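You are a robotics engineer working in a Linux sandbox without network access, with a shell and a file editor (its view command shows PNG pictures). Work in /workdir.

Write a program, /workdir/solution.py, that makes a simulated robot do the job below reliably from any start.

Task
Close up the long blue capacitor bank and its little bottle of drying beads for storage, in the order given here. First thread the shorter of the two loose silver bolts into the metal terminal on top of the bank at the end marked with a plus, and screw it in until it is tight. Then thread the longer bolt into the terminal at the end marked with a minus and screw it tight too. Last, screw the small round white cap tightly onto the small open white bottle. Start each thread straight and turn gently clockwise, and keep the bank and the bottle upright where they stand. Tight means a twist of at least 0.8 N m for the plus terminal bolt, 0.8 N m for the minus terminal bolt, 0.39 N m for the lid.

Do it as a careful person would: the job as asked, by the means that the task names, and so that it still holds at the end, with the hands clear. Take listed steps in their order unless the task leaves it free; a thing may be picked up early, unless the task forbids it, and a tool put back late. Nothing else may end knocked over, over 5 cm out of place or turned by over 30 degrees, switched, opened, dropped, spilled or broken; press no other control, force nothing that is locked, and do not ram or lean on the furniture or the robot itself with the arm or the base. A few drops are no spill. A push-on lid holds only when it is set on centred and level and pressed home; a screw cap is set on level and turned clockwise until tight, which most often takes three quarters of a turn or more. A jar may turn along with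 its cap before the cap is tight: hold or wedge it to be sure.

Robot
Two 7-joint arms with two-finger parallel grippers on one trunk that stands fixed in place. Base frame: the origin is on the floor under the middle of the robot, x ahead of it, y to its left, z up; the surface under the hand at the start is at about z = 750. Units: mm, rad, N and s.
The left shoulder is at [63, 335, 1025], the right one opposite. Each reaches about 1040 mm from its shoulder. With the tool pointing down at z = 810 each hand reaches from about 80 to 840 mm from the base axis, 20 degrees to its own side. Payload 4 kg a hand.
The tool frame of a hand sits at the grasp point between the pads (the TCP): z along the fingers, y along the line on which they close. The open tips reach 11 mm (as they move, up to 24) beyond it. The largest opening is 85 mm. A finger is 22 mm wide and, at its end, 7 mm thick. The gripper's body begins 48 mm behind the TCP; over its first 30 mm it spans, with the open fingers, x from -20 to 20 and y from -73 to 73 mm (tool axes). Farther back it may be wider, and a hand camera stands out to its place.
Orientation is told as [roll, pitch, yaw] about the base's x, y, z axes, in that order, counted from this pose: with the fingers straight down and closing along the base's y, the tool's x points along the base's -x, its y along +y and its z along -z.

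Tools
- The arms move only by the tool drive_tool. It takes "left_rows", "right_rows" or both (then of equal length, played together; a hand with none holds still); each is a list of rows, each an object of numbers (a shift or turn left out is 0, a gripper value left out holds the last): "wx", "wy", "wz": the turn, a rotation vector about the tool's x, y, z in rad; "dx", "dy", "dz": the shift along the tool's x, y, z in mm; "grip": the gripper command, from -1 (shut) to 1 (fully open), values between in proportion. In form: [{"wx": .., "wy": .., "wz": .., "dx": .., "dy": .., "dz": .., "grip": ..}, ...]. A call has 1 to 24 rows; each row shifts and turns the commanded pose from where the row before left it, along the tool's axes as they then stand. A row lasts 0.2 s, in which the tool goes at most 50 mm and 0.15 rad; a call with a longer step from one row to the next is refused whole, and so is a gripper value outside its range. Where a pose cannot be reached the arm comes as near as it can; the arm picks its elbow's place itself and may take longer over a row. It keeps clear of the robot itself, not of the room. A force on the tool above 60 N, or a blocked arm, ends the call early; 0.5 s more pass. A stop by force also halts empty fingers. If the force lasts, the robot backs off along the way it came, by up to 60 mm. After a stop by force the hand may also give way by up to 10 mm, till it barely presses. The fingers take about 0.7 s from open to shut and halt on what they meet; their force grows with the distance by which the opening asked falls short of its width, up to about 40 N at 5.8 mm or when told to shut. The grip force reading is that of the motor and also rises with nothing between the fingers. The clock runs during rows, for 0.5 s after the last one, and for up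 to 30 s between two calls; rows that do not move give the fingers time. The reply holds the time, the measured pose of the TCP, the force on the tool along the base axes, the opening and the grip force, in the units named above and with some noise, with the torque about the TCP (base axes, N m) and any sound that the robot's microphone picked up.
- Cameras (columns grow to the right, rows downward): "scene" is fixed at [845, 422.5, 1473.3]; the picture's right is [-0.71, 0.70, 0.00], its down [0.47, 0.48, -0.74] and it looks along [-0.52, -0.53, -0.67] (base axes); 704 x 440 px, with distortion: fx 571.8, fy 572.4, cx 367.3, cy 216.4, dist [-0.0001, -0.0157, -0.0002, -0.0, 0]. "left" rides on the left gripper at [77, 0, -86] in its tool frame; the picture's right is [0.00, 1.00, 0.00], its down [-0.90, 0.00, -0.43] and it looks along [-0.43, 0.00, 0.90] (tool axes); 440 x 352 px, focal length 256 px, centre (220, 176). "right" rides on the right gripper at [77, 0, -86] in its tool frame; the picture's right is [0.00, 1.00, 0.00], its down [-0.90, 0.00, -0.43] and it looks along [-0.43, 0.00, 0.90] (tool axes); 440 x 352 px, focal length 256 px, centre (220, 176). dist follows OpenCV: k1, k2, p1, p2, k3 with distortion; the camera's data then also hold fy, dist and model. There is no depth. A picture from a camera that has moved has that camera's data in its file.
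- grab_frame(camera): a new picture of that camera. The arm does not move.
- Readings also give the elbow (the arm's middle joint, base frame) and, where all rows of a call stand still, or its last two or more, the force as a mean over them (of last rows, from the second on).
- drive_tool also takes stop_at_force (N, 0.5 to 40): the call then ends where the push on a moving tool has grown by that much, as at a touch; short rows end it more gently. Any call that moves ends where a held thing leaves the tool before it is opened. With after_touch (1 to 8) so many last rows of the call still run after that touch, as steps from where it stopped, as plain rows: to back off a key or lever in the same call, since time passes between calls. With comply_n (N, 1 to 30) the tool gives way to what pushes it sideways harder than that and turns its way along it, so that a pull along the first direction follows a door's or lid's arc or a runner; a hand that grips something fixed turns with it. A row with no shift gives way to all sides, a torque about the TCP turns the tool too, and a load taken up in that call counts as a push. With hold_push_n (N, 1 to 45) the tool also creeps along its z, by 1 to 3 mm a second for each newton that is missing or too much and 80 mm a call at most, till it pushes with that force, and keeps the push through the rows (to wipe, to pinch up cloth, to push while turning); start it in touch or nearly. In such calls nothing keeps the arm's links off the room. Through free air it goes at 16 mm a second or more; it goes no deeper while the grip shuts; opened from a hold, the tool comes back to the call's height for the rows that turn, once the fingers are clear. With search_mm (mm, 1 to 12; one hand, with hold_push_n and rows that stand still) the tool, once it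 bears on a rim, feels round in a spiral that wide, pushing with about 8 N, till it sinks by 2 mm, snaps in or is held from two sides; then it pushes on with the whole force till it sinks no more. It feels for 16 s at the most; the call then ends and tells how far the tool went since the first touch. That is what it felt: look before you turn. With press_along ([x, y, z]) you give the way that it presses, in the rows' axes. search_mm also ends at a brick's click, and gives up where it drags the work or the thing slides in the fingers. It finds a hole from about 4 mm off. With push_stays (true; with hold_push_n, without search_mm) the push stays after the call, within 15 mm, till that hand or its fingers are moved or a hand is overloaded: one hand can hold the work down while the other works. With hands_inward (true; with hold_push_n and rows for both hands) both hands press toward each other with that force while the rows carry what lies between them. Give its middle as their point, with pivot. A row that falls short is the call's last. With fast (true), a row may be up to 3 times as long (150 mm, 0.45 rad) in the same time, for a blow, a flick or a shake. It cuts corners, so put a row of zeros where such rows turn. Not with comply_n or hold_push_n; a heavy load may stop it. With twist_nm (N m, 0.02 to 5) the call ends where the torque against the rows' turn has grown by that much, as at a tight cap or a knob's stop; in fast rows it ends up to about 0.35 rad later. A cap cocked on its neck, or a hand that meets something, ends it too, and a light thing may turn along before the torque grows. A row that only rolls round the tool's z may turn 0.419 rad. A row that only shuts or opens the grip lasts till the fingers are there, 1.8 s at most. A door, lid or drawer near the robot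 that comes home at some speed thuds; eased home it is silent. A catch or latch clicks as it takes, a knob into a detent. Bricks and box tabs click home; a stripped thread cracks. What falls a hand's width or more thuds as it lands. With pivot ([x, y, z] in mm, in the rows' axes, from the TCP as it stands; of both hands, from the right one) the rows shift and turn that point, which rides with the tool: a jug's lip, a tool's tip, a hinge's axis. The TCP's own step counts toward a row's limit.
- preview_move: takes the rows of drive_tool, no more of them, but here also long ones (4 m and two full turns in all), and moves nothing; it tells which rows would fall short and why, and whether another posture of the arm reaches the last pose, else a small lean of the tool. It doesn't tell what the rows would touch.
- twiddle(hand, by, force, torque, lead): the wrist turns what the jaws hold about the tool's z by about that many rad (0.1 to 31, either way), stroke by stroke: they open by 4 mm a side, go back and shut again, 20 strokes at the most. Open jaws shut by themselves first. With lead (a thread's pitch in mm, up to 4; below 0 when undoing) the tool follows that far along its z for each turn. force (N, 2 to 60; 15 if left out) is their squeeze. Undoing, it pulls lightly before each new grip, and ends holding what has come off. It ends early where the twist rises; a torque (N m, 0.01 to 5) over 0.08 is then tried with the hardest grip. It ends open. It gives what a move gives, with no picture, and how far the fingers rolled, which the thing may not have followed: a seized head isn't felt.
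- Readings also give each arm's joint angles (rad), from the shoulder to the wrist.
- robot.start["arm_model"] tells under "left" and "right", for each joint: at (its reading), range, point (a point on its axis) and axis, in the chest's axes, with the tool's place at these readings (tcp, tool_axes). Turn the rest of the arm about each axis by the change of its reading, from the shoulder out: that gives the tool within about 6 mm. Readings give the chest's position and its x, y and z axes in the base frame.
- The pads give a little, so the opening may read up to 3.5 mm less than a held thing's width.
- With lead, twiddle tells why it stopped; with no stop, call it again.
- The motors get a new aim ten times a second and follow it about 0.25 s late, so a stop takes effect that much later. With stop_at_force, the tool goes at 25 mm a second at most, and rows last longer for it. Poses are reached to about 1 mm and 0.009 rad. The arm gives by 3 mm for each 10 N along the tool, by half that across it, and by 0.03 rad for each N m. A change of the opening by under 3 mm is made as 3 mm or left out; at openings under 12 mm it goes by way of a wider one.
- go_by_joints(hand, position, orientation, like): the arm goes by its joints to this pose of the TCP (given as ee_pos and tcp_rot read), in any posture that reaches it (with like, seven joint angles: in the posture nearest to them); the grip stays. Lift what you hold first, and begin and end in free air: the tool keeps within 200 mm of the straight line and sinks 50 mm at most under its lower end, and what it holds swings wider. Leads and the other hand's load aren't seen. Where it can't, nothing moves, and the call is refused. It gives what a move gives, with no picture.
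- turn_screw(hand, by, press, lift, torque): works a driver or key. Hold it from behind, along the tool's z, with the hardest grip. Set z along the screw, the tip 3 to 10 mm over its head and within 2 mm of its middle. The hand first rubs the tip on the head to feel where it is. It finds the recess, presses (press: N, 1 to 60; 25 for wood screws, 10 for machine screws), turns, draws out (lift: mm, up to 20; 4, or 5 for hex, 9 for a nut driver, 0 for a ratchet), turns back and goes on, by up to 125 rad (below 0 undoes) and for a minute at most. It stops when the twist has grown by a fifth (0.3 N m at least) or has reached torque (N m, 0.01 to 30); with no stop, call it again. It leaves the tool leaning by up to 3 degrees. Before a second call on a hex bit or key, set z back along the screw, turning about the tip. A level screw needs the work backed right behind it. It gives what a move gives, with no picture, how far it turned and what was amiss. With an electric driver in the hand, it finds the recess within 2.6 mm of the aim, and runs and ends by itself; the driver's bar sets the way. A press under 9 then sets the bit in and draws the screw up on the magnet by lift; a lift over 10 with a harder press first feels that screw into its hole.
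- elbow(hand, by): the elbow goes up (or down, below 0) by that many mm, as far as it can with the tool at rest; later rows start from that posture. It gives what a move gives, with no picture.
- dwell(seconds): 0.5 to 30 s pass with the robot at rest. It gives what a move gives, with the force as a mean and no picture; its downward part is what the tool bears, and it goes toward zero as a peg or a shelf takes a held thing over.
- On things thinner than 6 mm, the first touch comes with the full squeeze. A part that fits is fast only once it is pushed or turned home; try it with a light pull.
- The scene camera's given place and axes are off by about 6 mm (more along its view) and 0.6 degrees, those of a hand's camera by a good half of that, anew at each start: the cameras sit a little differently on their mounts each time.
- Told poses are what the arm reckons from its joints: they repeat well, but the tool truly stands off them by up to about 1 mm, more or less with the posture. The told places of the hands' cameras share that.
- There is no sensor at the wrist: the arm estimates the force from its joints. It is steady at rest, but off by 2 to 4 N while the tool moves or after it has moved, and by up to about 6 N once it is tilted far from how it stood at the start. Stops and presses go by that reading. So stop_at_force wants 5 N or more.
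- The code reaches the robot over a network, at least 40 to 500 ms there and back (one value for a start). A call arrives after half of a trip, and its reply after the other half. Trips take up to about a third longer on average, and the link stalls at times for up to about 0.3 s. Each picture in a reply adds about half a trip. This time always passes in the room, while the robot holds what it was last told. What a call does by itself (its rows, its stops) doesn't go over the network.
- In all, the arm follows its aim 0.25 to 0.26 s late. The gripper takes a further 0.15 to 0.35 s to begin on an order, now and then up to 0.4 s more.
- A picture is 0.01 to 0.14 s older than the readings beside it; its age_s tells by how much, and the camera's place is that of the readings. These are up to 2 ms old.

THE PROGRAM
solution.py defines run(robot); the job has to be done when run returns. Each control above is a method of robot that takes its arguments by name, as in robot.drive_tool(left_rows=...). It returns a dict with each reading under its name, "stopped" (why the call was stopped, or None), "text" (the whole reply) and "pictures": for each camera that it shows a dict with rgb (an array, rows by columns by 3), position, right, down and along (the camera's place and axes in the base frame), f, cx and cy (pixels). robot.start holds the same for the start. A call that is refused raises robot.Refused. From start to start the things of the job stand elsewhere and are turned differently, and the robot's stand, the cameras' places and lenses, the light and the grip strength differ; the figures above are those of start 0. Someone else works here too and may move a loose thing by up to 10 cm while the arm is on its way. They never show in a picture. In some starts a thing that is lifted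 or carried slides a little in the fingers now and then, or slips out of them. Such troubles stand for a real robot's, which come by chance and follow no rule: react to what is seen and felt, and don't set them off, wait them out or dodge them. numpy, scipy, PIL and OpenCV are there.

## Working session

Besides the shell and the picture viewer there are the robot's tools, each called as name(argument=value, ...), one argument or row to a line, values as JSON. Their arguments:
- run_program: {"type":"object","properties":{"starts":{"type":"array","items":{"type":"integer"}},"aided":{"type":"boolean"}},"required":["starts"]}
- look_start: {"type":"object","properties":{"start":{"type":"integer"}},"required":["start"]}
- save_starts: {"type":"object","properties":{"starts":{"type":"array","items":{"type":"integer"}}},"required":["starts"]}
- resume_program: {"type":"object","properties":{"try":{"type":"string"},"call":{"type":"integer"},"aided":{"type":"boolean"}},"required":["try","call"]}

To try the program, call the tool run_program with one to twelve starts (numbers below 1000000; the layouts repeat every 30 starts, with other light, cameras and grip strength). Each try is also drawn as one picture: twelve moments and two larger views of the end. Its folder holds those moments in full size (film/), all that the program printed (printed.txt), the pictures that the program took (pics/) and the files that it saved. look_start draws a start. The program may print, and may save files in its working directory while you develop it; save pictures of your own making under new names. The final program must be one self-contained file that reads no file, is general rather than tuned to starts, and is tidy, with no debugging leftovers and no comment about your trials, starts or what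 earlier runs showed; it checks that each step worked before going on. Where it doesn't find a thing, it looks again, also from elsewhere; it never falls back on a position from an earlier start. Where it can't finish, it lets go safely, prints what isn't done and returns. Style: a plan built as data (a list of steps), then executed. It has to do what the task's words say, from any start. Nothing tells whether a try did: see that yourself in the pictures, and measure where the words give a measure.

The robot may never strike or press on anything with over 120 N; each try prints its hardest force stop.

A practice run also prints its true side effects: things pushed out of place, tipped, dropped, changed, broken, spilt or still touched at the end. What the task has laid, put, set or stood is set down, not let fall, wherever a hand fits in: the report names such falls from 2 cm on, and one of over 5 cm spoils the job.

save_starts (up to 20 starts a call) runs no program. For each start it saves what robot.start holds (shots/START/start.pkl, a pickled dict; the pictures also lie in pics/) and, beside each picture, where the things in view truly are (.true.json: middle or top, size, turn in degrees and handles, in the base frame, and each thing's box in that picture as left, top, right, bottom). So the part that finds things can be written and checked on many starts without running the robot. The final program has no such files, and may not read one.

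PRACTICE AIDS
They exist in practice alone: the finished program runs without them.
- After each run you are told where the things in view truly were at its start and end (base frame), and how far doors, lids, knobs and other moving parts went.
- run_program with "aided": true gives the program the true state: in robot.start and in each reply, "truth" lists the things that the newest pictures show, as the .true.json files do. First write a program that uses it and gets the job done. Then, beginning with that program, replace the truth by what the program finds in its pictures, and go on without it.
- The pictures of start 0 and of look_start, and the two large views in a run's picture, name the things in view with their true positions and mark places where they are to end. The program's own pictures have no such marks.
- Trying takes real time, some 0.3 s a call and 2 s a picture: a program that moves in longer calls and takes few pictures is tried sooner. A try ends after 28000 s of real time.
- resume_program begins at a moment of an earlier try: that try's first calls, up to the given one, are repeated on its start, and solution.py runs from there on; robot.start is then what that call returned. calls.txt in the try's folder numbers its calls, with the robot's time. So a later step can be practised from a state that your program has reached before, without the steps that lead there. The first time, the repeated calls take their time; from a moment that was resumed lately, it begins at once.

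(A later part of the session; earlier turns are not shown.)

run_program(
  starts=[192,193,195,196,212,217],
  aided=true,
)

```text
start 192: the program ran to its end; ended at 585 s after 321 calls; force stops 0; side effects: plus bolt tipped; picture: runs/046_start192/film.png
truly, at the start (base frame, mm): supercapacitor bank middle [528.0, -23.0, 821.0], turned 122.0 degrees; silica gel bottle middle [464.0, 424.0, 782.0], turned 163.0 degrees; plus terminal bolt middle [330.0, -130.0, 776.0], turned 90.0 degrees; minus terminal bolt middle [330.0, 30.0, 784.0], turned 90.0 degrees; plus terminal nut middle [330.0, -130.0, 765.0], turned to 90.0 degrees (shut 0.0, open 7862.0); plus terminal washer middle [330.0, -130.0, 758.0], slid to -0.2 (shut 0.0, open 27.0); minus terminal nut middle [330.0, 30.0, 765.0], turned to 90.0 degrees (shut 0.0, open 12470.0); minus terminal washer middle [330.0, 30.0, 758.0], slid to -0.2 (shut 0.0, open 43.0)
truly, at the end (base frame, mm): supercapacitor bank middle [528.0, -23.0, 821.0], turned 122.0 degrees; silica gel bottle middle [462.0, 423.0, 782.0], turned 165.0 degrees; lid middle [462.0, 423.0, 814.0], turned 172.0 degrees; steel parts dish middle [600.0, 395.0, 771.0], turned 90.0 degrees; pen pot middle [545.0, 620.0, 799.0], turned 90.0 degrees; black box lid middle [576.0, -534.0, 813.0], turned 105.0 degrees; insulating tape middle [570.0, 200.0, 759.0], turned 90.0 degrees; minus terminal washer middle [439.0, 119.0, 894.0], slid to -0.1 (shut 0.0, open 43.0); minus terminal nut middle [439.0, 119.0, 900.0], turned to 90.0 degrees (shut 0.0, open 12470.0); minus terminal bolt middle [439.0, 119.0, 919.0], turned -129.0 degrees; disc case lid middle [578.0, -540.0, 760.0], turned to -0.0 degrees (shut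 0.0, open 175.0); clear disc case middle [578.0, -540.0, 754.0], turned 105.0 degrees; offcut of white wire middle [644.0, -718.0, 778.0]; disc spindle middle [664.0, -670.0, 804.0], turned 90.0 degrees; red test probe middle [723.0, -402.0, 758.0], turned 89.0 degrees; black test probe middle [678.0, -343.0, 756.0], turned 57.0 degrees
truly, parts that move: plus terminal nut turns from 0 (shut) to 7862 (open) degrees: 90 at the start, 90 to 90 on the way, 90 at the end; plus terminal washer slides from 0 (shut) to 27 (open) mm: -0.2 at the start, -0.2 to -0 on the way, -0 at the end; minus terminal nut turns from 0 (shut) to 12470 (open) degrees: 90 at the start, 90 to 90 on the way, 90 at the end; minus terminal washer slides from 0 (shut) to 43 (open) mm: -0.2 at the start, -0.2 to 0 on the way, -0.1 at the end; disc case lid turns from 0 (shut) to 175 (open) degrees: -0 at the start, -0 to -0 on the way, -0 at the end; power strip switch turns from -11 (shut) to 11 (open) degrees: -11 at the start, -11 to -11 on the way, -11 at the end; black probe-end clip lever turns from 0 (shut) to 38 (open) degrees: 3.1 at the start, 3.1 to 3.1 on the way, 3.1 at the end; multimeter hold button slides from 0 (shut) to 2 (open) mm: -0 at the start, -0 to -0 on the way, -0 at the end

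start 193: the program ran to its end; ended at 740 s after 346 calls; force stops 0; side effects: none; picture: runs/046_start193/film.png
truly, at the start (base frame, mm): supercapacitor bank middle [501.0, -180.0, 821.0], turned -1.0 degrees; silica gel bottle middle [306.0, 13.0, 782.0], turned -57.0 degrees; plus terminal bolt middle [380.0, -280.0, 776.0], turned 90.0 degrees; plus terminal nut middle [380.0, -280.0, 765.0], turned to 90.0 degrees (shut 0.0, open 7862.0); lid middle [370.0, 20.0, 756.0], turned 90.0 degrees; plus terminal washer middle [380.0, -280.0, 758.0], slid to -0.2 (shut 0.0, open 27.0); minus terminal bolt middle [380.0, -120.0, 784.0], turned 90.0 degrees; insulating tape middle [620.0, 50.0, 759.0], turned 90.0 degrees; minus terminal nut middle [380.0, -120.0, 765.0], turned to 90.0 degrees (shut 0.0, open 12470.0); minus terminal washer middle [380.0, -120.0, 758.0], slid to -0.2 (shut 0.0, open 43.0)
truly, at the end (base frame, mm): supercapacitor bank middle [499.0, -180.0, 821.0], turned -1.0 degrees; silica gel bottle middle [306.0, 14.0, 782.0], turned -57.0 degrees; lid middle [306.0, 14.0, 814.0], turned 52.0 degrees; plus terminal washer middle [340.0, -175.0, 894.0], slid to -0.1 (shut 0.0, open 27.0); plus terminal nut middle [340.0, -175.0, 900.0], turned to 90.0 degrees (shut 0.0, open 7862.0); plus terminal bolt middle [340.0, -175.0, 911.0], turned -78.0 degrees; black box lid middle [626.0, -684.0, 813.0], turned 105.0 degrees; insulating tape middle [620.0, 50.0, 759.0], turned 90.0 degrees; black storage box middle [626.0, -684.0, 789.0], turned 105.0 degrees; disc case lid middle [628.0, -690.0, 760.0], turned to -0.0 degrees (shut 0.0, open 175.0); clear disc case middle [628.0, -690.0, 754.0], turned 105.0 degrees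; black test probe middle [728.0, -493.0, 756.0], turned 57.0 degrees; minus terminal washer middle [666.0, -184.0, 894.0], slid to -0.1 (shut 0.0, open 43.0); minus terminal nut middle [666.0, -184.0, 900.0], turned to 90.0 degrees (shut 0.0, open 12470.0); minus terminal bolt middle [666.0, -184.0, 919.0], turned -87.0 degrees; red test probe middle [773.0, -552.0, 758.0], turned 89.0 degrees
truly, parts that move: plus terminal nut turns from 0 (shut) to 7862 (open) degrees: 90 at the start, 90 to 90 on the way, 90 at the end; plus terminal washer slides from 0 (shut) to 27 (open) mm: -0.2 at the start, -0.2 to -0.1 on the way, -0.1 at the end; minus terminal nut turns from 0 (shut) to 12470 (open) degrees: 90 at the start, 90 to 90 on the way, 90 at the end; minus terminal washer slides from 0 (shut) to 43 (open) mm: -0.2 at the start, -0.2 to 0 on the way, -0.1 at the end; disc case lid turns from 0 (shut) to 175 (open) degrees: -0 at the start, -0 to -0 on the way, -0 at the end; red probe-end clip lever turns from 0 (shut) to 38 (open) degrees: 3.4 at the start, 3.4 to 3.4 on the way, 3.4 at the end; black probe-end clip lever turns from 0 (shut) to 38 (open) degrees: 3.1 at the start, 3.1 to 3.1 on the way, 3.1 at the end; multimeter range dial turns from 0 (shut) to 180 (open) degrees: 54 at the start, 54 to 54 on the way, 54 at the end

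start 195: the program ran to its end; ended at 522 s after 259 calls; force stops 0; side effects: none; picture: runs/046_start195/film.png
truly, at the start (base frame, mm): supercapacitor bank middle [558.0, -123.0, 821.0], turned -72.0 degrees; silica gel bottle middle [338.0, 441.0, 782.0], turned -24.0 degrees; minus terminal bolt middle [330.0, -20.0, 784.0], turned 90.0 degrees; plus terminal bolt middle [330.0, -180.0, 776.0], turned 90.0 degrees; plus terminal nut middle [330.0, -180.0, 765.0], turned to 90.0 degrees (shut 0.0, open 7862.0); minus terminal nut middle [330.0, -20.0, 765.0], turned to 90.0 degrees (shut 0.0, open 12470.0); plus terminal washer middle [330.0, -180.0, 758.0], slid to -0.2 (shut 0.0, open 27.0); minus terminal washer middle [330.0, -20.0, 758.0], slid to -0.2 (shut 0.0, open 43.0); lid middle [320.0, 120.0, 756.0], turned 90.0 degrees; steel parts dish middle [600.0, 345.0, 771.0], turned 90.0 degrees; insulating tape middle [570.0, 150.0, 759.0], turned 90.0 degrees
truly, at the end (base frame, mm): supercapacitor bank middle [558.0, -123.0, 821.0], turned -72.0 degrees; silica gel bottle middle [338.0, 441.0, 782.0], turned -24.0 degrees; lid middle [338.0, 441.0, 814.0], turned 152.0 degrees; pen pot middle [545.0, 570.0, 799.0], turned 90.0 degrees; black box lid middle [576.0, -584.0, 813.0], turned 105.0 degrees; steel parts dish middle [600.0, 345.0, 771.0], turned 90.0 degrees; black storage box middle [576.0, -584.0, 789.0], turned 105.0 degrees; disc case lid middle [578.0, -590.0, 760.0], turned to -0.0 degrees (shut 0.0, open 175.0); clear disc case middle [578.0, -590.0, 754.0], turned 105.0 degrees; disc spindle middle [664.0, -721.0, 804.0], turned 90.0 degrees; insulating tape middle [570.0, 150.0, 759.0], turned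 90.0 degrees; yellow duster middle [702.0, 537.0, 751.0], its own corners [[805.0, 437.0, 751.0], [804.0, 634.0, 751.0], [606.0, 634.0, 751.0], [607.0, 437.0, 752.0]], 100% lying open; round battery middle [665.0, 240.0, 757.0], turned 78.0 degrees; red test probe middle [722.0, -453.0, 758.0], turned 89.0 degrees; black test probe middle [678.0, -393.0, 756.0], turned 57.0 degrees; black probe lead middle [722.0, -443.0, 754.0]
truly, parts that move: plus terminal nut turns from 0 (shut) to 7862 (open) degrees: 90 at the start, 90 to 90 on the way, 90 at the end; minus terminal nut turns from 0 (shut) to 12470 (open) degrees: 90 at the start, 90 to 90 on the way, 90 at the end; plus terminal washer slides from 0 (shut) to 27 (open) mm: -0.2 at the start, -0.2 to -0.1 on the way, -0.1 at the end; minus terminal washer slides from 0 (shut) to 43 (open) mm: -0.2 at the start, -0.2 to -0.2 on the way, -0.2 at the end; disc case lid turns from 0 (shut) to 175 (open) degrees: -0 at the start, -0 to -0 on the way, -0 at the end; red probe-end clip lever turns from 0 (shut) to 38 (open) degrees: 3.4 at the start, 3.4 to 3.4 on the way, 3.4 at the end; black probe-end clip lever turns from 0 (shut) to 38 (open) degrees: 3.1 at the start, 3.1 to 3.1 on the way, 3.1 at the end; multimeter range dial turns from 0 (shut) to 180 (open) degrees: 54 at the start, 54 to 54 on the way, 54 at the end

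start 196: the program ran to its end; ended at 516 s after 244 calls; force stops 0; side effects: minus bolt tipped; picture: runs/046_start196/film.png
truly, at the start (base frame, mm): supercapacitor bank middle [589.0, -72.0, 821.0], turned -87.0 degrees; silica gel bottle middle [461.0, 497.0, 782.0], turned -72.0 degrees; black box lid middle [626.0, -534.0, 813.0], turned 105.0 degrees; black storage box middle [626.0, -534.0, 789.0], turned 105.0 degrees; disc case lid middle [628.0, -540.0, 760.0], turned to -0.0 degrees (shut 0.0, open 175.0); clear disc case middle [628.0, -540.0, 754.0], turned 105.0 degrees; blank disc middle [713.0, -671.0, 811.0], turned -150.0 degrees; blank disc middle [713.0, -670.0, 809.0], turned 170.0 degrees; blank disc middle [713.0, -670.0, 807.0], turned 90.0 degrees; shrink-wrapped pack of blank discs middle [714.0, -671.0, 782.0], turned 90.0 degrees; offcut of white wire middle [694.0, -719.0, 778.0]; disc spindle middle [714.0, -671.0, 804.0], turned 90.0 degrees; black test probe middle [728.0, -343.0, 756.0], turned 57.0 degrees; red test probe middle [772.0, -403.0, 758.0], turned 89.0 degrees; black probe lead middle [772.0, -393.0, 754.0]; power strip switch middle [823.0, -578.0, 767.0], turned to -11.0 degrees (shut -11.0, open 11.0)
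truly, at the end (base frame, mm): supercapacitor bank middle [589.0, -72.0, 821.0], turned -87.0 degrees; silica gel bottle middle [462.0, 498.0, 782.0], turned -72.0 degrees; lid middle [462.0, 498.0, 814.0], turned 141.0 degrees; pen pot middle [595.0, 620.0, 799.0], turned 90.0 degrees; steel parts dish middle [650.0, 395.0, 771.0], turned 90.0 degrees; black box lid middle [626.0, -534.0, 813.0], turned 105.0 degrees; black storage box middle [626.0, -534.0, 789.0], turned 105.0 degrees; yellow duster middle [752.0, 587.0, 751.0], its own corners [[855.0, 487.0, 751.0], [854.0, 684.0, 751.0], [656.0, 684.0, 751.0], [657.0, 487.0, 752.0]], 100% lying open; disc case lid middle [628.0, -540.0, 760.0], turned to -0.0 degrees (shut 0.0, open 175.0); round battery middle [715.0, 290.0, 757.0], turned 78.0 degrees; clear disc case middle [628.0, -540.0, 754.0], turned 105.0 degrees; insulating tape middle [620.0, 200.0, 759.0], turned 90.0 degrees; blank disc middle [713.0, -671.0, 811.0], turned -150.0 degrees; blank disc middle [713.0, -670.0, 807.0], turned 90.0 degrees; round battery middle [750.0, 290.0, 757.0], turned 98.0 degrees; shrink-wrapped pack of blank discs middle [714.0, -671.0, 782.0], turned 90.0 degrees
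truly, parts that move: disc case lid turns from 0 (shut) to 175 (open) degrees: -0 at the start, -0 to -0 on the way, -0 at the end; power strip switch turns from -11 (shut) to 11 (open) degrees: -11 at the start, -11 to -11 on the way, -11 at the end; minus terminal washer slides from 0 (shut) to 43 (open) mm: -0.2 at the start, -0.2 to 0 on the way, 0 at the end; minus terminal nut turns from 0 (shut) to 12470 (open) degrees: 90 at the start, 90 to 90 on the way, 90 at the end; plus terminal nut turns from 0 (shut) to 7862 (open) degrees: 90 at the start, 90 to 90 on the way, 90 at the end; plus terminal washer slides from 0 (shut) to 27 (open) mm: -0.2 at the start, -0.2 to -0.1 on the way, -0.1 at the end; black probe-end clip lever turns from 0 (shut) to 38 (open) degrees: 3.1 at the start, 3.1 to 3.1 on the way, 3.1 at the end; red probe-end clip lever turns from 0 (shut) to 38 (open) degrees: 3.4 at the start, 3.4 to 3.4 on the way, 3.4 at the end

start 212: the program ran to its end; ended at 521 s after 262 calls; force stops 0; side effects: plus bolt tipped; picture: runs/046_start212/film.png
truly, at the start (base frame, mm): supercapacitor bank middle [536.0, -39.0, 821.0], turned -104.0 degrees; silica gel bottle middle [547.0, 227.0, 782.0], turned -113.0 degrees; plus terminal bolt middle [430.0, -130.0, 776.0], turned 90.0 degrees; plus terminal nut middle [430.0, -130.0, 765.0], turned to 90.0 degrees (shut 0.0, open 7862.0); plus terminal washer middle [430.0, -130.0, 758.0], slid to -0.2 (shut 0.0, open 27.0); lid middle [420.0, 170.0, 756.0], turned 90.0 degrees; minus terminal bolt middle [430.0, 30.0, 784.0], turned 90.0 degrees; minus terminal nut middle [430.0, 30.0, 765.0], turned to 90.0 degrees (shut 0.0, open 12470.0); minus terminal washer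 middle [430.0, 30.0, 758.0], slid to -0.2 (shut 0.0, open 43.0); insulating tape middle [670.0, 200.0, 759.0], turned 90.0 degrees; steel parts dish middle [700.0, 395.0, 771.0], turned 90.0 degrees
truly, at the end (base frame, mm): supercapacitor bank middle [536.0, -39.0, 821.0], turned -104.0 degrees; silica gel bottle middle [546.0, 227.0, 782.0], turned -113.0 degrees; lid middle [546.0, 227.0, 814.0], turned 102.0 degrees; insulating tape middle [670.0, 200.0, 759.0], turned 90.0 degrees; black box lid middle [676.0, -534.0, 813.0], turned 105.0 degrees; black storage box middle [676.0, -534.0, 789.0], turned 105.0 degrees; disc case lid middle [678.0, -540.0, 760.0], turned to -0.0 degrees (shut 0.0, open 175.0); clear disc case middle [678.0, -540.0, 754.0], turned 105.0 degrees; plus terminal washer middle [418.0, -110.0, 759.0], slid to 0.0 (shut 0.0, open 27.0); plus terminal nut middle [420.0, -113.0, 764.0], turned to 90.0 degrees (shut 0.0, open 7862.0); plus terminal bolt middle [424.0, -119.0, 773.0], turned 89.0 degrees; offcut of white wire middle [744.0, -718.0, 778.0]; minus terminal bolt middle [496.0, -202.0, 919.0], turned -173.0 degrees; minus terminal nut middle [496.0, -202.0, 900.0], turned to 90.0 degrees (shut 0.0, open 12470.0); minus terminal washer middle [496.0, -202.0, 894.0], slid to -0.1 (shut 0.0, open 43.0); disc spindle middle [764.0, -670.0, 804.0], turned 90.0 degrees
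truly, parts that move: plus terminal nut turns from 0 (shut) to 7862 (open) degrees: 90 at the start, 90 to 90 on the way, 90 at the end; plus terminal washer slides from 0 (shut) to 27 (open) mm: -0.2 at the start, -0.2 to 0 on the way, 0 at the end; minus terminal nut turns from 0 (shut) to 12470 (open) degrees: 90 at the start, 90 to 90 on the way, 90 at the end; minus terminal washer slides from 0 (shut) to 43 (open) mm: -0.2 at the start, -0.2 to -0.1 on the way, -0.1 at the end; disc case lid turns from 0 (shut) to 175 (open) degrees: -0 at the start, -0 to -0 on the way, -0 at the end; black probe-end clip lever turns from 0 (shut) to 38 (open) degrees: 3.1 at the start, 3.1 to 3.1 on the way, 3.1 at the end; multimeter hold button slides from 0 (shut) to 2 (open) mm: -0 at the start, -0 to -0 on the way, -0 at the end; multimeter range dial turns from 0 (shut) to 180 (open) degrees: 54 at the start, 54 to 54 on the way, 54 at the end

start 217: the program ran to its end; ended at 473 s after 282 calls; force stops 0; side effects: minus bolt tipped; picture: runs/046_start217/film.png
truly, at the start (base frame, mm): supercapacitor bank middle [513.0, -166.0, 821.0], turned -176.0 degrees; silica gel bottle middle [303.0, 324.0, 782.0], turned 157.0 degrees; plus terminal bolt middle [380.0, -230.0, 776.0], turned 90.0 degrees; minus terminal bolt middle [380.0, -70.0, 784.0], turned 90.0 degrees; plus terminal washer middle [380.0, -230.0, 758.0], slid to -0.2 (shut 0.0, open 27.0); minus terminal nut middle [380.0, -70.0, 765.0], turned to 90.0 degrees (shut 0.0, open 12470.0); minus terminal washer middle [380.0, -70.0, 758.0], slid to -0.2 (shut 0.0, open 43.0); lid middle [370.0, 70.0, 756.0], turned 90.0 degrees; insulating tape middle [620.0, 100.0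, 759.0], turned 90.0 degrees; steel parts dish middle [650.0, 295.0, 771.0], turned 90.0 degrees
truly, at the end (base frame, mm): supercapacitor bank middle [513.0, -166.0, 821.0], turned -176.0 degrees; silica gel bottle middle [301.0, 322.0, 782.0], turned 157.0 degrees; lid middle [301.0, 322.0, 814.0], turned 128.0 degrees; black box lid middle [626.0, -634.0, 813.0], turned 105.0 degrees; black storage box middle [626.0, -634.0, 789.0], turned 105.0 degrees; disc case lid middle [628.0, -640.0, 760.0], turned to -0.0 degrees (shut 0.0, open 175.0); clear disc case middle [628.0, -640.0, 754.0], turned 105.0 degrees; blank disc middle [714.0, -770.0, 811.0], turned -150.0 degrees; blank disc middle [714.0, -770.0, 809.0], turned 170.0 degrees; blank disc middle [714.0, -770.0, 807.0], turned 90.0 degrees; insulating tape middle [620.0, 100.0, 759.0], turned 90.0 degrees; shrink-wrapped pack of blank discs middle [714.0, -770.0, 782.0], turned 90.0 degrees; minus terminal bolt middle [383.0, -70.0, 761.0], turned 142.0 degrees; black test probe middle [728.0, -443.0, 756.0], turned 57.0 degrees; minus terminal nut middle [370.0, -84.0, 763.0], turned to 87.8 degrees (shut 0.0, open 12470.0); disc spindle middle [714.0, -770.0, 804.0], turned 90.0 degrees
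truly, parts that move: plus terminal washer slides from 0 (shut) to 27 (open) mm: -0.2 at the start, -0.2 to -0.2 on the way, -0.2 at the end; minus terminal nut turns from 0 (shut) to 12470 (open) degrees: 90 at the start, 87.8 to 90 on the way, 87.8 at the end; minus terminal washer slides from 0 (shut) to 43 (open) mm: -0.2 at the start, -0.2 to 0 on the way, 0 at the end; disc case lid turns from 0 (shut) to 175 (open) degrees: -0 at the start, -0 to -0 on the way, -0 at the end; black probe-end clip lever turns from 0 (shut) to 38 (open) degrees: 3.1 at the start, 3.1 to 3.1 on the way, 3.1 at the end; multimeter range dial turns from 0 (shut) to 180 (open) degrees: 54 at the start, 54 to 54 on the way, 54 at the end; red probe-end clip lever turns from 0 (shut) to 38 (open) degrees: 3.4 at the start, 3.4 to 3.4 on the way, 3.4 at the end; plus terminal nut turns from 0 (shut) to 7862 (open) degrees: 90 at the start, 90 to 90 on the way, 90 at the end
```

```bash
cd /workdir; ls runs | grep 046; wc -l dev/p_*.py dev/e44.py; cat dev/e44.py
```

```text
046_start192
046_start193
046_start195
046_start196
046_start212
046_start217
  248 dev/p_arm.py
  163 dev/p_find.py
   51 dev/p_fit.py
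   95 dev/p_head.py
  429 dev/p_job.py
  124 dev/p_plan.py
  133 dev/p_see.py
  200 dev/p_table.py
   19 dev/e44.py
 1462 total

def run(robot):
    """kick practice: tilt the bolt on purpose by dragging its tip, then let start_bolt cope"""
    job=Job(robot); hook(job,robot)
    job.survey(); job.find_cap(); job.calibrate('left'); job.calibrate('right'); truth_places(job)
    rng=np.random.default_rng(int(abs(job.places['plus'][0])*10))
    for bolt,term in (('short bolt','plus'),('long bolt','minus')):
        try:
            job.pick_bolt(bolt,term); arm=job.carrier(); hole=job.places[term]
            angle,axes,stroke=job.bolt_stroke(arm,hole)
            sign=rng.choice([-1,1]); push=rng.uniform(7,17)*(BOLT_LENGTH[bolt]-7)/55
            start=hole-sign*(11+4+3)*heading(angle)+(WASHER_UP-2)*UP-axes@arm.load.centre
            job.travel(arm,start+25*UP,axes,within=1); arm.move(start,axes,step=5,within=0.6,stop_at_force=8)
            arm.move(start+sign*(3+push)*heading(angle),axes,step=2); arm.rise(25); say('pushed',sign*push); tr(job,arm.name,term+' terminal bolt')
            job.start_bolt(bolt,term); job.run_down(bolt,term)
        except Setback as e:
            say('SETBACK',e); job.back_off()
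    try: job.pick_cap(); job.set_cap()
    except Setback as e: say('SETBACK',e); job.back_off()
```

```bash
cd /workdir/dev; cat p_job.py
```

```text
def peak(twists):
    """The greatest mean of three readings in a row."""
    return np.convolve(twists, np.ones(3) / 3).max()


def ring(radius):
    return list(radius * heading(np.arange(6) * np.pi / 3))


class Job(Table):
    """The work of the hands."""

    def __init__(self, robot):
        super().__init__(robot)
        self.stance, self.lean, self.to_turn = None, None, {}

    def carrier(self):
        return next(arm for arm in self.arms if arm.load)

    def reach(self, arm, name, *how):
        """The best way for an arm to reach down to a thing; a way that comes near the clutter counts for less."""
        clear, close = (reach_down(arm, self.posts(without), self.places[name], *how) for without in ([name], [name, "clutter"]))
        return max(clear, close._replace(merit=0.1 * close.merit), key=by_score)

    def pick(self, name, locate, width, hanging, reach):
        """Take a thing from above; locate(view, guess, search) tells where it is, twice on the way down."""
        arm, axes, place = reach.arm, reach.axes, self.places[name]
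        say("  pick", name, arm.name, reach.merit, "angle", np.degrees(bearing(axes[:, 0])), "dip", np.degrees(reach.dip), reach.depth)  #D
        self.park(self.other(arm))
        arm.grip(width + 17)
        self.travel(arm, place + reach.offset + (reach.depth + 47) * UP, axes, within=1.5)
        place = locate(arm.view(), place, 14)
        arm.move(place + reach.offset + (reach.depth + 15) * UP, axes, within=0.5)
        self.places[name] = place = locate(arm.view(), place, 4)
        arm.move(place + reach.offset, axes, step=5, within=0.5, stop_at_force=10)
        arm.take(name, width)
        st(arm, "  gripped")  #D
        arm.load = Load(name, width, hanging, (self.places.pop(name), axes), (place - arm.position) @ arm.axes, np.eye(3))
        arm.rise(25)
        arm.check_load()

    def put_back(self, arm):
        place, axes = arm.load.origin
        axes = axes @ arm.load.righting
        with contextlib.suppress(Setback):
            self.travel(arm, place + 30 * UP - axes @ arm.load.centre, axes)
        arm.touch_down(arm.position[2] - TABLE)

    def bolt_leans(self, bolt, terminal):
        found = [way for way in leans(self.arms, self.places[terminal] + (BOLT_LENGTH[bolt] + 12) * UP) if way[0] > 0]
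        if not found:
            raise Hopeless(f"the {terminal} terminal is out of reach")
        return found

    def pick_bolt(self, bolt, terminal):
        """Take a bolt by the flange under its head, well down the pads, leaning where reach or room call for it."""
        if bolt in self.mounted:
            return
        length = BOLT_LENGTH[bolt]
        flange = length - FLANGE_DOWN
        ways = [(merit * liking * reach.merit, reach, lean) for merit, arm, lean in self.bolt_leans(bolt, terminal)
                for depth, liking in GRIP_DEPTHS for reach in [self.reach(arm, bolt, flange - WASHER_UP, depth, lean.dip, 34)]]
        merit, reach, self.lean = max(ways, key=by_score)
        if not merit:
            raise Setback(f"there is no room to take the {bolt}")
        views = self.look_closely(self.places[bolt] - WASHER_UP * UP, SLANT, reach.arm)

        def locate(view, guess, search):
            _, foot, _ = bolt_match(views, guess - WASHER_UP * UP, length, search=search)
            score, seen, _ = bolt_match([view], foot, length, search=search)
            say("  locate", foot, score, seen - foot, [(c - foot)[:2].round(1).tolist() + [round(float(q), 2)] for v in views + [view] for c, q in [fit_outline(v, foot + WASHER_UP * UP, 4, WASHER_RADIUS)]])  #D
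            if score < 0.12 or apart(seen, foot) > 4:
                raise Setback(f"the {bolt} is not where it was")
            return foot + WASHER_UP * UP

        self.pick(bolt, locate, 2 * FLANGE_RADIUS, flange, reach)

    def bolt_stroke(self, arm, hole):
        """First bearing, tool axes and length of a stroke that turns the held bolt, upright, on its hole."""
        ways = []
        for stroke in (self.lean.stroke, QUARTER):
            for aside in np.arange(-3, 4) * 0.55:
                angles = arm.facing(hole) + aside + stroke * np.linspace(0.5, -0.5, 5)
                axes = pointing(angles, self.lean.dip) @ arm.load.righting
                ease = arm.ease(hole + (arm.hanging + 12) * UP - FINGERTIP * axes[..., 2], axes).min()
                ways.append((ease * stroke * (1 - 0.3 * abs(aside)) * (abs(aside) + stroke / 2 < 2.7), angles[0], axes[0], stroke))
        return max(ways, key=by_score)[1:]

    def start_bolt(self, bolt, terminal):
        """Stand the bolt on its hole, make sure by touch and sight that it is straight, and turn it until it catches."""
        if bolt in self.mounted:
            return
        arm, hole = self.carrier(), self.places[terminal]
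        load, span = arm.load, BOLT_LENGTH[bolt] - FLANGE_DOWN - WASHER_UP
        for offset in [0 * UP] * 3 + ring(2.2):
            angle, axes, stroke = self.bolt_stroke(arm, hole)
            self.travel(arm, hole + (arm.hanging + 12) * UP - 35 * heading(angle) - FINGERTIP * axes[:, 2], axes, within=1.5)
            self.places[terminal] = hole = sight(arm.view(), "terminal", hole, 14, TERMINAL_RADIUS)
            arm.move(hole + offset + (WASHER_UP + 15) * UP - axes @ load.centre, axes, within=0.7, stop_at_force=10)
            arm.touch_down(28, force=7)
            slid = (arm.position + axes @ load.centre - hole)[2] - WASHER_UP
            st(arm, f"  touch slid {slid:.1f}")  #D
            load.centre = load.centre - slid * UP @ axes
            swing = bolt_swing(arm.view(), arm.position + arm.axes @ load.centre + span * UP, span + 0.8, heading(angle))
            say("  swing", np.degrees(swing @ np.cross(heading(angle), UP)), np.degrees(swing @ heading(angle)))  #D
            tr(self, arm.name, terminal + " terminal bolt")  #D
            if np.linalg.norm(swing) < 0.1 and self.catch_thread(arm, hole + offset, stroke):
                self.mounted[bolt], self.to_turn[bolt] = terminal, 2 * np.pi * THREAD_TURNS - stroke
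                return
            arm.rise(4)
            if np.linalg.norm(swing) > 0.04:
                load.centre = load.centre + span * (UP - turn(swing) @ UP) @ axes
                load.righting = load.righting @ turn(-swing @ axes)
        raise Setback("the thread did not catch")

    def catch_thread(self, arm, hole, stroke):
        """Turn the bolt gently under a light push, and let go if it then withstands a pull."""
        arm.drive(arm.rows_about(hole, stroke), hold_push_n=6, press_along=(-UP @ arm.axes).tolist())
        height = arm.position[2]
        st(arm, "  turned")  #D
        arm.drive([row(UP @ arm.axes)] * 9 + [{}])
        st(arm, "  pulled")  #D
        arm.check_load()
        if arm.position[2] > height + 2.5:
            return False
        arm.drive([row(-5 * UP @ arm.axes), {}])
        arm.let_go()
        return True

    def run_down(self, bolt, terminal):
        """Turn a started bolt by its flange, stroke by stroke, for the length of its thread."""
        _, arm, lean = max(self.bolt_leans(bolt, terminal), key=by_score)
        hole = self.places[terminal]
        axes = pointing(arm.facing(hole) + lean.stroke / 2, lean.dip)
        position = hole + (BOLT_LENGTH[bolt] - THREAD_DEPTH - FLANGE_DOWN) * UP + (7 - FINGERTIP) * axes[:, 2]
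        say("  lean", arm.name, np.degrees(lean.dip))  #D
        self.park(self.other(arm))
        arm.grip(31)
        self.travel(arm, position + 28 * UP, axes, within=1.0)
        arm.move(position, axes, step=5, stop_at_force=10)
        while self.to_turn[bolt]:
            stroke = min(lean.stroke, self.to_turn[bolt])
            arm.move(position, axes, within=0.7)
            arm.take(bolt, 2 * FLANGE_RADIUS)
            stopped = arm.drive(arm.rows_about(hole, stroke, PITCH * stroke / (2 * np.pi)))
            self.to_turn[bolt] = 0.0 if stopped else self.to_turn[bolt] - stroke
            st(arm, f"  stroke tw {arm.twist(hole):.2f} {yaws(self, arm)[:3]}")  #D
            arm.grip(31)
        arm.rise(35)
        self.places[terminal] = at_height(sight(arm.view(), "washer", at_height(hole, SEAT_Z), 9, WASHER_RADIUS), TERMINAL_Z)

    def take_stance(self, point, without, ways, liking=np.ones_like):
        """Choose how both hands work at point, and swing the holding one in, a little short of it."""
        for ignored in (without, without + ["clutter"]):
            posts = self.posts(ignored) + TRUNK
            found = [stance for hold, turnings in ways for stance in stances(self.arms, posts, point, hold, turnings, liking)]
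            for stance in sorted(found, key=by_score, reverse=True)[:12]:
                holder, hold = stance.holder, stance.hold
                self.park(stance.turner)
                self.park(holder)
                holder.grip(hold.opening)
                say("  stance", stance.merit, holder.name, np.degrees(stance.angle), np.degrees(np.array(stance.turning[:3])), stance.joints, stance.gateway)  #D
                if holder.swing_to(*side_pose(point, stance.angle, hold, BACK_OFF, SWING_HEIGHT - hold.low), stance.joints):
                    self.stance = stance, point
                    holder.move(*side_pose(point, stance.angle, hold, BACK_OFF, 70))
                    holder.move(*side_pose(point, stance.angle, hold, BACK_OFF, 12), stop_at_force=15)
                    return stance
        raise Setback("the arms find no way to work there together")

    def bring_turner(self, opening):
        """Bring the upper hand in past the holding one, to above the work; gives its axes."""
        stance, point = self.stance
        above, axes = tips_at(at_height(point, stance.hold.passing - FINGERTIP), stance.angle + stance.turning.first, stance.turning.dip)
        stance.turner.grip(opening)
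        stance.turner.move(stance.gateway, axes)
        stance.turner.move(above, axes)
        return axes

    def leave_stance(self):
        (stance, point), self.stance = self.stance, None
        holder, turner = stance.holder, stance.turner
        for arm in (turner, holder):
            arm.let_go()
        with contextlib.suppress(Setback):
            if apart(turner.position, point) < 100:
                turner.move(at_height(turner.position, stance.hold.passing))
                turner.move(stance.gateway)
            self.park(turner)
        holder.grip(stance.hold.opening)
        holder.move(side_pose(point, holder.angle, stance.hold, BACK_OFF, 12)[0])
        holder.move(at_height(holder.position, SWING_HEIGHT))
        holder.swing_upright(*holder.berth)

    def turn_stepwise(self, centres, gauge, steps, enough=np.inf):
        """Turn hands clockwise about their centres in small steps; gives what gauge reads after each."""
        twists = []
        while len(twists) < steps and peak(twists + [0]) < enough:
            if self.link.drive({arm: arm.rows_about(centre, 0.04, step=0.021) + [{}] * 3 for arm, centre in centres.items()}):
                raise Setback("a hand was stopped while it tightened")
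            twists.append(gauge())
        say("   twists", np.array(twists), "peak", peak(twists), [float(arm.read("grasp_force")) for arm in self.arms], yaws(self, self.stance[0].turner))  #D
        return twists

    def tighten_bolt(self, bolt, terminal):
        """One hand's grip is too weak for the twist, so both take the washer, from the side and from above, and turn it."""
        washer = at_height(self.places[terminal], SEAT_Z)
        stance = self.take_stance(at_height(washer, BANK_TOP + 1), [bolt], WASHER_WAYS)
        holder, turner, hold = stance.holder, stance.turner, stance.hold
        holder.move(*side_pose(washer, stance.angle, hold, 30, 12), within=1.0)
        centre = sight(holder.view(), "washer", washer, 5, WASHER_RADIUS)
        holder.move(*side_pose(centre, stance.angle, hold, 0, 5), step=12, within=0.6, stop_at_force=10)
        holder.touch_down(20)
        holder.rise(1)
        st(holder, "  side touch")  #D
        axes = self.bring_turner(hold.opening)
        turner.move(at_height(washer, BANK_TOP + 40) - FINGERTIP * axes[:, 2], axes, within=1.0, stop_at_force=10)
        turner.move(at_height(washer, BANK_TOP + 10) - FINGERTIP * axes[:, 2], axes, within=0.5, stop_at_force=10)
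        turner.touch_down(24)
        turner.rise(1.6)
        st(turner, "  top touch")  #D
        twist = self.twist_washer({holder: centre, turner: washer}, hold)
        self.leave_stance()
        if not twist:
            self.to_turn[bolt] = 2 * np.pi
            raise Setback(f"the {bolt} still turns freely")
        if twist < BOLT_TWIST:
            print(f"The {bolt} is as tight as both hands can turn it, but they felt only {twist:.2f} N m.")

    def twist_washer(self, centres, hold):
        """Turn with both hands, pass by pass, until the twist is ample or grows no more; gives the twist, zero if not seated."""
        angles, steps, peaks, idle = {arm: arm.angle for arm in centres}, int(hold.swing / 0.04), [], 0.0

        def sweep(enough=np.inf):
            twists = self.turn_stepwise(centres, lambda: sum(arm.twist(centre) for arm, centre in centres.items()) - idle, steps, enough)
            self.link.drive({arm: [grip_row(hold.opening), {}, {}] for arm in centres})
            self.link.drive({arm: arm.rows_about(centre, wrap(arm.angle - angles[arm])) + [{}] for arm, centre in centres.items()})
            return twists

        idle, ample = np.mean(sweep()), 1.45 * BOLT_TWIST
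        for _ in range(12):
            for arm in centres:
                arm.take("washer", 2 * WASHER_RADIUS)
            peaks.append(peak(sweep(ample)))
            firm = sum(twist > 0.55 for twist in peaks)
            if max(peaks) >= ample or firm >= (3 if max(peaks) > BOLT_TWIST + 0.1 else 5):
                return max(peaks)
            if len(peaks) == 5 and not firm:
                break
        return 0.0

    def pick_cap(self):
        """Note how the bottle stands, and take the cap with the arm that reaches both best."""
        if "cap" in self.mounted:
            return
        if not self.bottle_at(self.places["bottle"]):
            raise Setback("the bottle is not where it was")
        ways = [(reach.merit * self.over_bottle(arm).merit, reach) for arm in self.arms
                for reach in [self.reach(arm, "cap", 0, CAP_HEIGHT - 2, QUARTER, 48)]]
        merit, reach = max(ways, key=by_score)
        if not merit:
            raise Setback("neither arm reaches both the cap and the bottle")
        self.pick("cap", lambda view, *near: sight(view, "cap", *near, CAP_RADIUS), 2 * CAP_RADIUS, CAP_HEIGHT, reach)

    def over_bottle(self, arm):
        return self.reach(arm, "bottle", CAPPED_Z - MOUTH_Z, CAP_HEIGHT - 2, QUARTER, 45)

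    def set_cap(self):
        """Set the cap level on the neck; the height at which it touches tells whether it sits over the rim or on it."""
        if "cap" in self.mounted:
            return
        arm, mouth = self.carrier(), self.places["bottle"]
        axes = self.over_bottle(arm).axes
        self.travel(arm, mouth + (CAP_HEIGHT + 62) * UP - axes @ arm.load.centre, axes, within=1.5)
        view = arm.view()
        self.places["bottle"] = mouth = sight(view, "bottle", mouth, 10, *MOUTH_AXES)
        hand, held = arm.position, arm.axes @ arm.load.centre
        cap = sight(view, "cap", hand + held, 10, CAP_RADIUS) - hand
        if apart(cap, held) > 1.2:
            arm.move(mouth + 6 * axes[:, 1] + (CAP_HEIGHT + 12) * UP - held, axes, within=1.0, stop_at_force=15)
            arm.touch_down(24)
            held[2] = MOUTH_Z + CAP_HEIGHT - arm.position[2]
            st(arm, f"  rim: cap slid {(arm.axes @ arm.load.centre - held)[2]:.1f}")  #D
            arm.rise(3)
            cap = sight(view, "cap", hand + held, 10, CAP_RADIUS) - hand
        else:
            arm.move(mouth + (CAP_HEIGHT + 12) * UP - cap, axes, within=1.0, stop_at_force=15)
        for offset in [0 * UP, *ring(1.0), *ring(2.0), *ring(3.2)]:
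            arm.move(mouth + offset + (CAP_HEIGHT + 3) * UP - cap, axes, step=5, within=0.5)
            arm.touch_down(22)
            st(arm, f"  cap top {arm.position[2] + cap[2]:.1f} off {(arm.position + cap - mouth)[:2].round(1)}")  #D
            if arm.position[2] + cap[2] < CAPPED_Z + 2.8:
                arm.let_go()
                self.mounted["cap"] = "bottle"
                arm.rise(25)
                tr(self, arm.name, "lid", "bottle")  #D
                return
            arm.rise(3)
        raise Setback("the cap does not go over the neck")

    def bottle_askew(self, angle):
        """How far the bottle's long axis is turned from a holding hand's bearing."""
        return wrap(2 * (self.bottle_lie - angle)) / 2

    def hold_bottle(self):
        """Hold the bottle from the side, best so that its oval body wedges against the cap's turn, and come down round the cap."""
        def liking(angle):
            return 0.2 + 0.8 * ramp(abs(self.bottle_askew(angle - 0.44)), 1.05, 0.7)

        cap = at_height(self.places["bottle"], CAPPED_Z)
        stance = self.take_stance(at_height(cap, MOUTH_Z - 5), ["bottle", "cap"], [(BOTTLE_HOLD, CAP_TURNINGS)], liking)
        holder, turner, hold = stance.holder, stance.turner, stance.hold
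        holder.move(*side_pose(cap, stance.angle, hold, 45, 12), within=1.0, stop_at_force=15)
        sight(holder.view(), "cap", cap, 8, CAP_RADIUS)
        holder.move(*side_pose(cap, stance.angle, hold), step=12, within=0.6, stop_at_force=10)
        holder.take("bottle", sum(BOTTLE_AXES), 10)
        st(holder, f"  side grip, askew {np.degrees(self.bottle_askew(stance.angle)):.0f}")  #D
        axes = self.bring_turner(46)
        turner.move(cap + (FINGERTIP + 30) * UP, axes, within=1.0)
        cap = sight(turner.view(), "cap", cap, 8, CAP_RADIUS)
        self.places["bottle"] = at_height(cap, MOUTH_Z)
        tr(self, turner.name, "lid", "bottle")  #D
        turner.move(cap + (FINGERTIP - CAP_HEIGHT + 2.5) * UP, axes, step=10, within=0.5, stop_at_force=10)

    def screw_cap(self):
        """Turn the cap in strokes until it resists, then in small steps until it is tight."""
        stance, mouth = self.stance[0], self.places["bottle"]
        holder, turner, axes, idle = stance.holder, stance.turner, stance.turner.axes, 0.0

        def gauge():
            return (2 * turner.twist(mouth) - holder.twist(mouth)) / 3 - idle

        def regrip():
            turner.grip(44)
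            turner.move(at_height(mouth, turner.position[2]), axes, within=0.7)
            turner.take("cap", 2 * CAP_RADIUS)

        idle = np.mean(self.turn_stepwise({turner: mouth}, gauge, 6))
        for _ in range(round(6 * np.pi / stance.turning.stroke)):
            regrip()
            stopped = turner.drive(turner.rows_about(mouth, stance.turning.stroke, step=0.1) + [{}], hold_push_n=6, twist_nm=0.3)
            st(turner, f"  cap tw {gauge():.2f} {holder.opening} {yaws(self, turner)[3:]}")  #D
            if stopped or gauge() > 0.3:
                regrip()
                if peak(self.turn_stepwise({turner: mouth}, gauge, 14, 1.45 * CAP_TWIST)) > 1.15 * CAP_TWIST:
                    break
        else:
            raise Setback("the cap does not get tight")
        self.square_bottle()
        self.leave_stance()

    def square_bottle(self):
        """Turn the bottle back by its cap if it went round in the holding hand, whose opening tells by how much."""
        stance, (long, short) = self.stance[0], BOTTLE_AXES
        before = self.bottle_askew(stance.angle)
        askew = np.arcsin(np.sqrt(ramp(((stance.holder.opening + 0.7) / 2) ** 2, short ** 2, long ** 2)))
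        turned = (np.copysign(askew * (askew > 0.25), before) - before + 2.4) % np.pi - 2.4
        stance.holder.grip(stance.hold.opening)
        if abs(turned) > 0.25:
            stance.turner.drive(stance.turner.rows_about(self.places["bottle"], turned, step=0.05) + [{}])
        say("  bottle turned", np.degrees(turned), yaws(self, stance.turner)[3:])  #D

    def back_off(self):
        """After a setback: put back what is carried, let go, and bring both hands clear."""
        for arm in self.arms:
            if arm.still_holds():
                with contextlib.suppress(Setback):
                    self.put_back(arm)
            if arm.load and not arm.still_holds():
                self.lost[arm.load.name] = arm.position
            arm.let_go()
        if self.stance:
            with contextlib.suppress(Setback):
                self.leave_stance()
        for arm in sorted(self.arms, key=lambda arm: arm.position[2], reverse=True):
            with contextlib.suppress(Setback):
                self.park(arm)


Step = collections.namedtuple("Step", "stage words action things", defaults=[()])

PLAN = [
    Step("search", "look over the table", Job.survey),
    Step("search", "find the cap", Job.find_cap),
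    Step("left camera", "calibrate the left camera", Job.calibrate, ("left",)),
    Step("right camera", "calibrate the right camera", Job.calibrate, ("right",)),
    Step("search", "find the bank", Job.find_bank),
    Step("signs", "read the signs on the bank", Job.read_signs),
    Step("search", "find the bottle", Job.find_bottle),
    Step("search", "find the long bolt", Job.find_bolt, ("long bolt",)),
    Step("search", "find the short bolt", Job.find_bolt, ("short bolt",)),
    Step("search", "note what else is on the table", Job.find_clutter),
    Step("plus", "pick up the short bolt", Job.pick_bolt, ("short bolt", "plus")),
    Step("plus", "thread the short bolt into the plus terminal", Job.start_bolt, ("short bolt", "plus")),
    Step("plus", "screw the short bolt in", Job.run_down, ("short bolt", "plus")),
    Step("plus", "tighten the short bolt", Job.tighten_bolt, ("short bolt", "plus")),
    Step("minus", "pick up the long bolt", Job.pick_bolt, ("long bolt", "minus")),
    Step("minus", "thread the long bolt into the minus terminal", Job.start_bolt, ("long bolt", "minus")),
    Step("minus", "screw the long bolt in", Job.run_down, ("long bolt", "minus")),
    Step("minus", "tighten the long bolt", Job.tighten_bolt, ("long bolt", "minus")),
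    Step("cap", "pick up the cap", Job.pick_cap),
    Step("cap", "set the cap on the bottle", Job.set_cap),
    Step("cap", "take hold of the bottle", Job.hold_bottle),
    Step("cap", "screw the cap tight", Job.screw_cap),
]


def run(robot):
    """Work through the plan; a setback calls for a new search and for the steps of its own stage again."""
    job, done, setbacks = Job(robot), set(), collections.Counter()
    hook(job, robot)  #D
    while len(done) < len(PLAN):
        step = next(step for step in PLAN if step not in done)
        say("STEP", job.link.readings["t"], step.words)  #D
        try:
            step.action(job, *step.things)
            done.add(step)
        except Setback as trouble:
            print(f"Could not {step.words}: {trouble}.")
            say("SETBACK", trouble)  #D
            job.back_off()
            setbacks[step] += 1
            if setbacks[step] == TRIES or isinstance(trouble, Hopeless):
                left = [other.words for other in PLAN[PLAN.index(step):] if other not in done]
                print(f"Not done: {'; '.join(left)}.")
                return
            done -= {other for other in PLAN if other.stage in ("search", step.stage)}
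    print("Both bolts and the cap are screwed on.")
```

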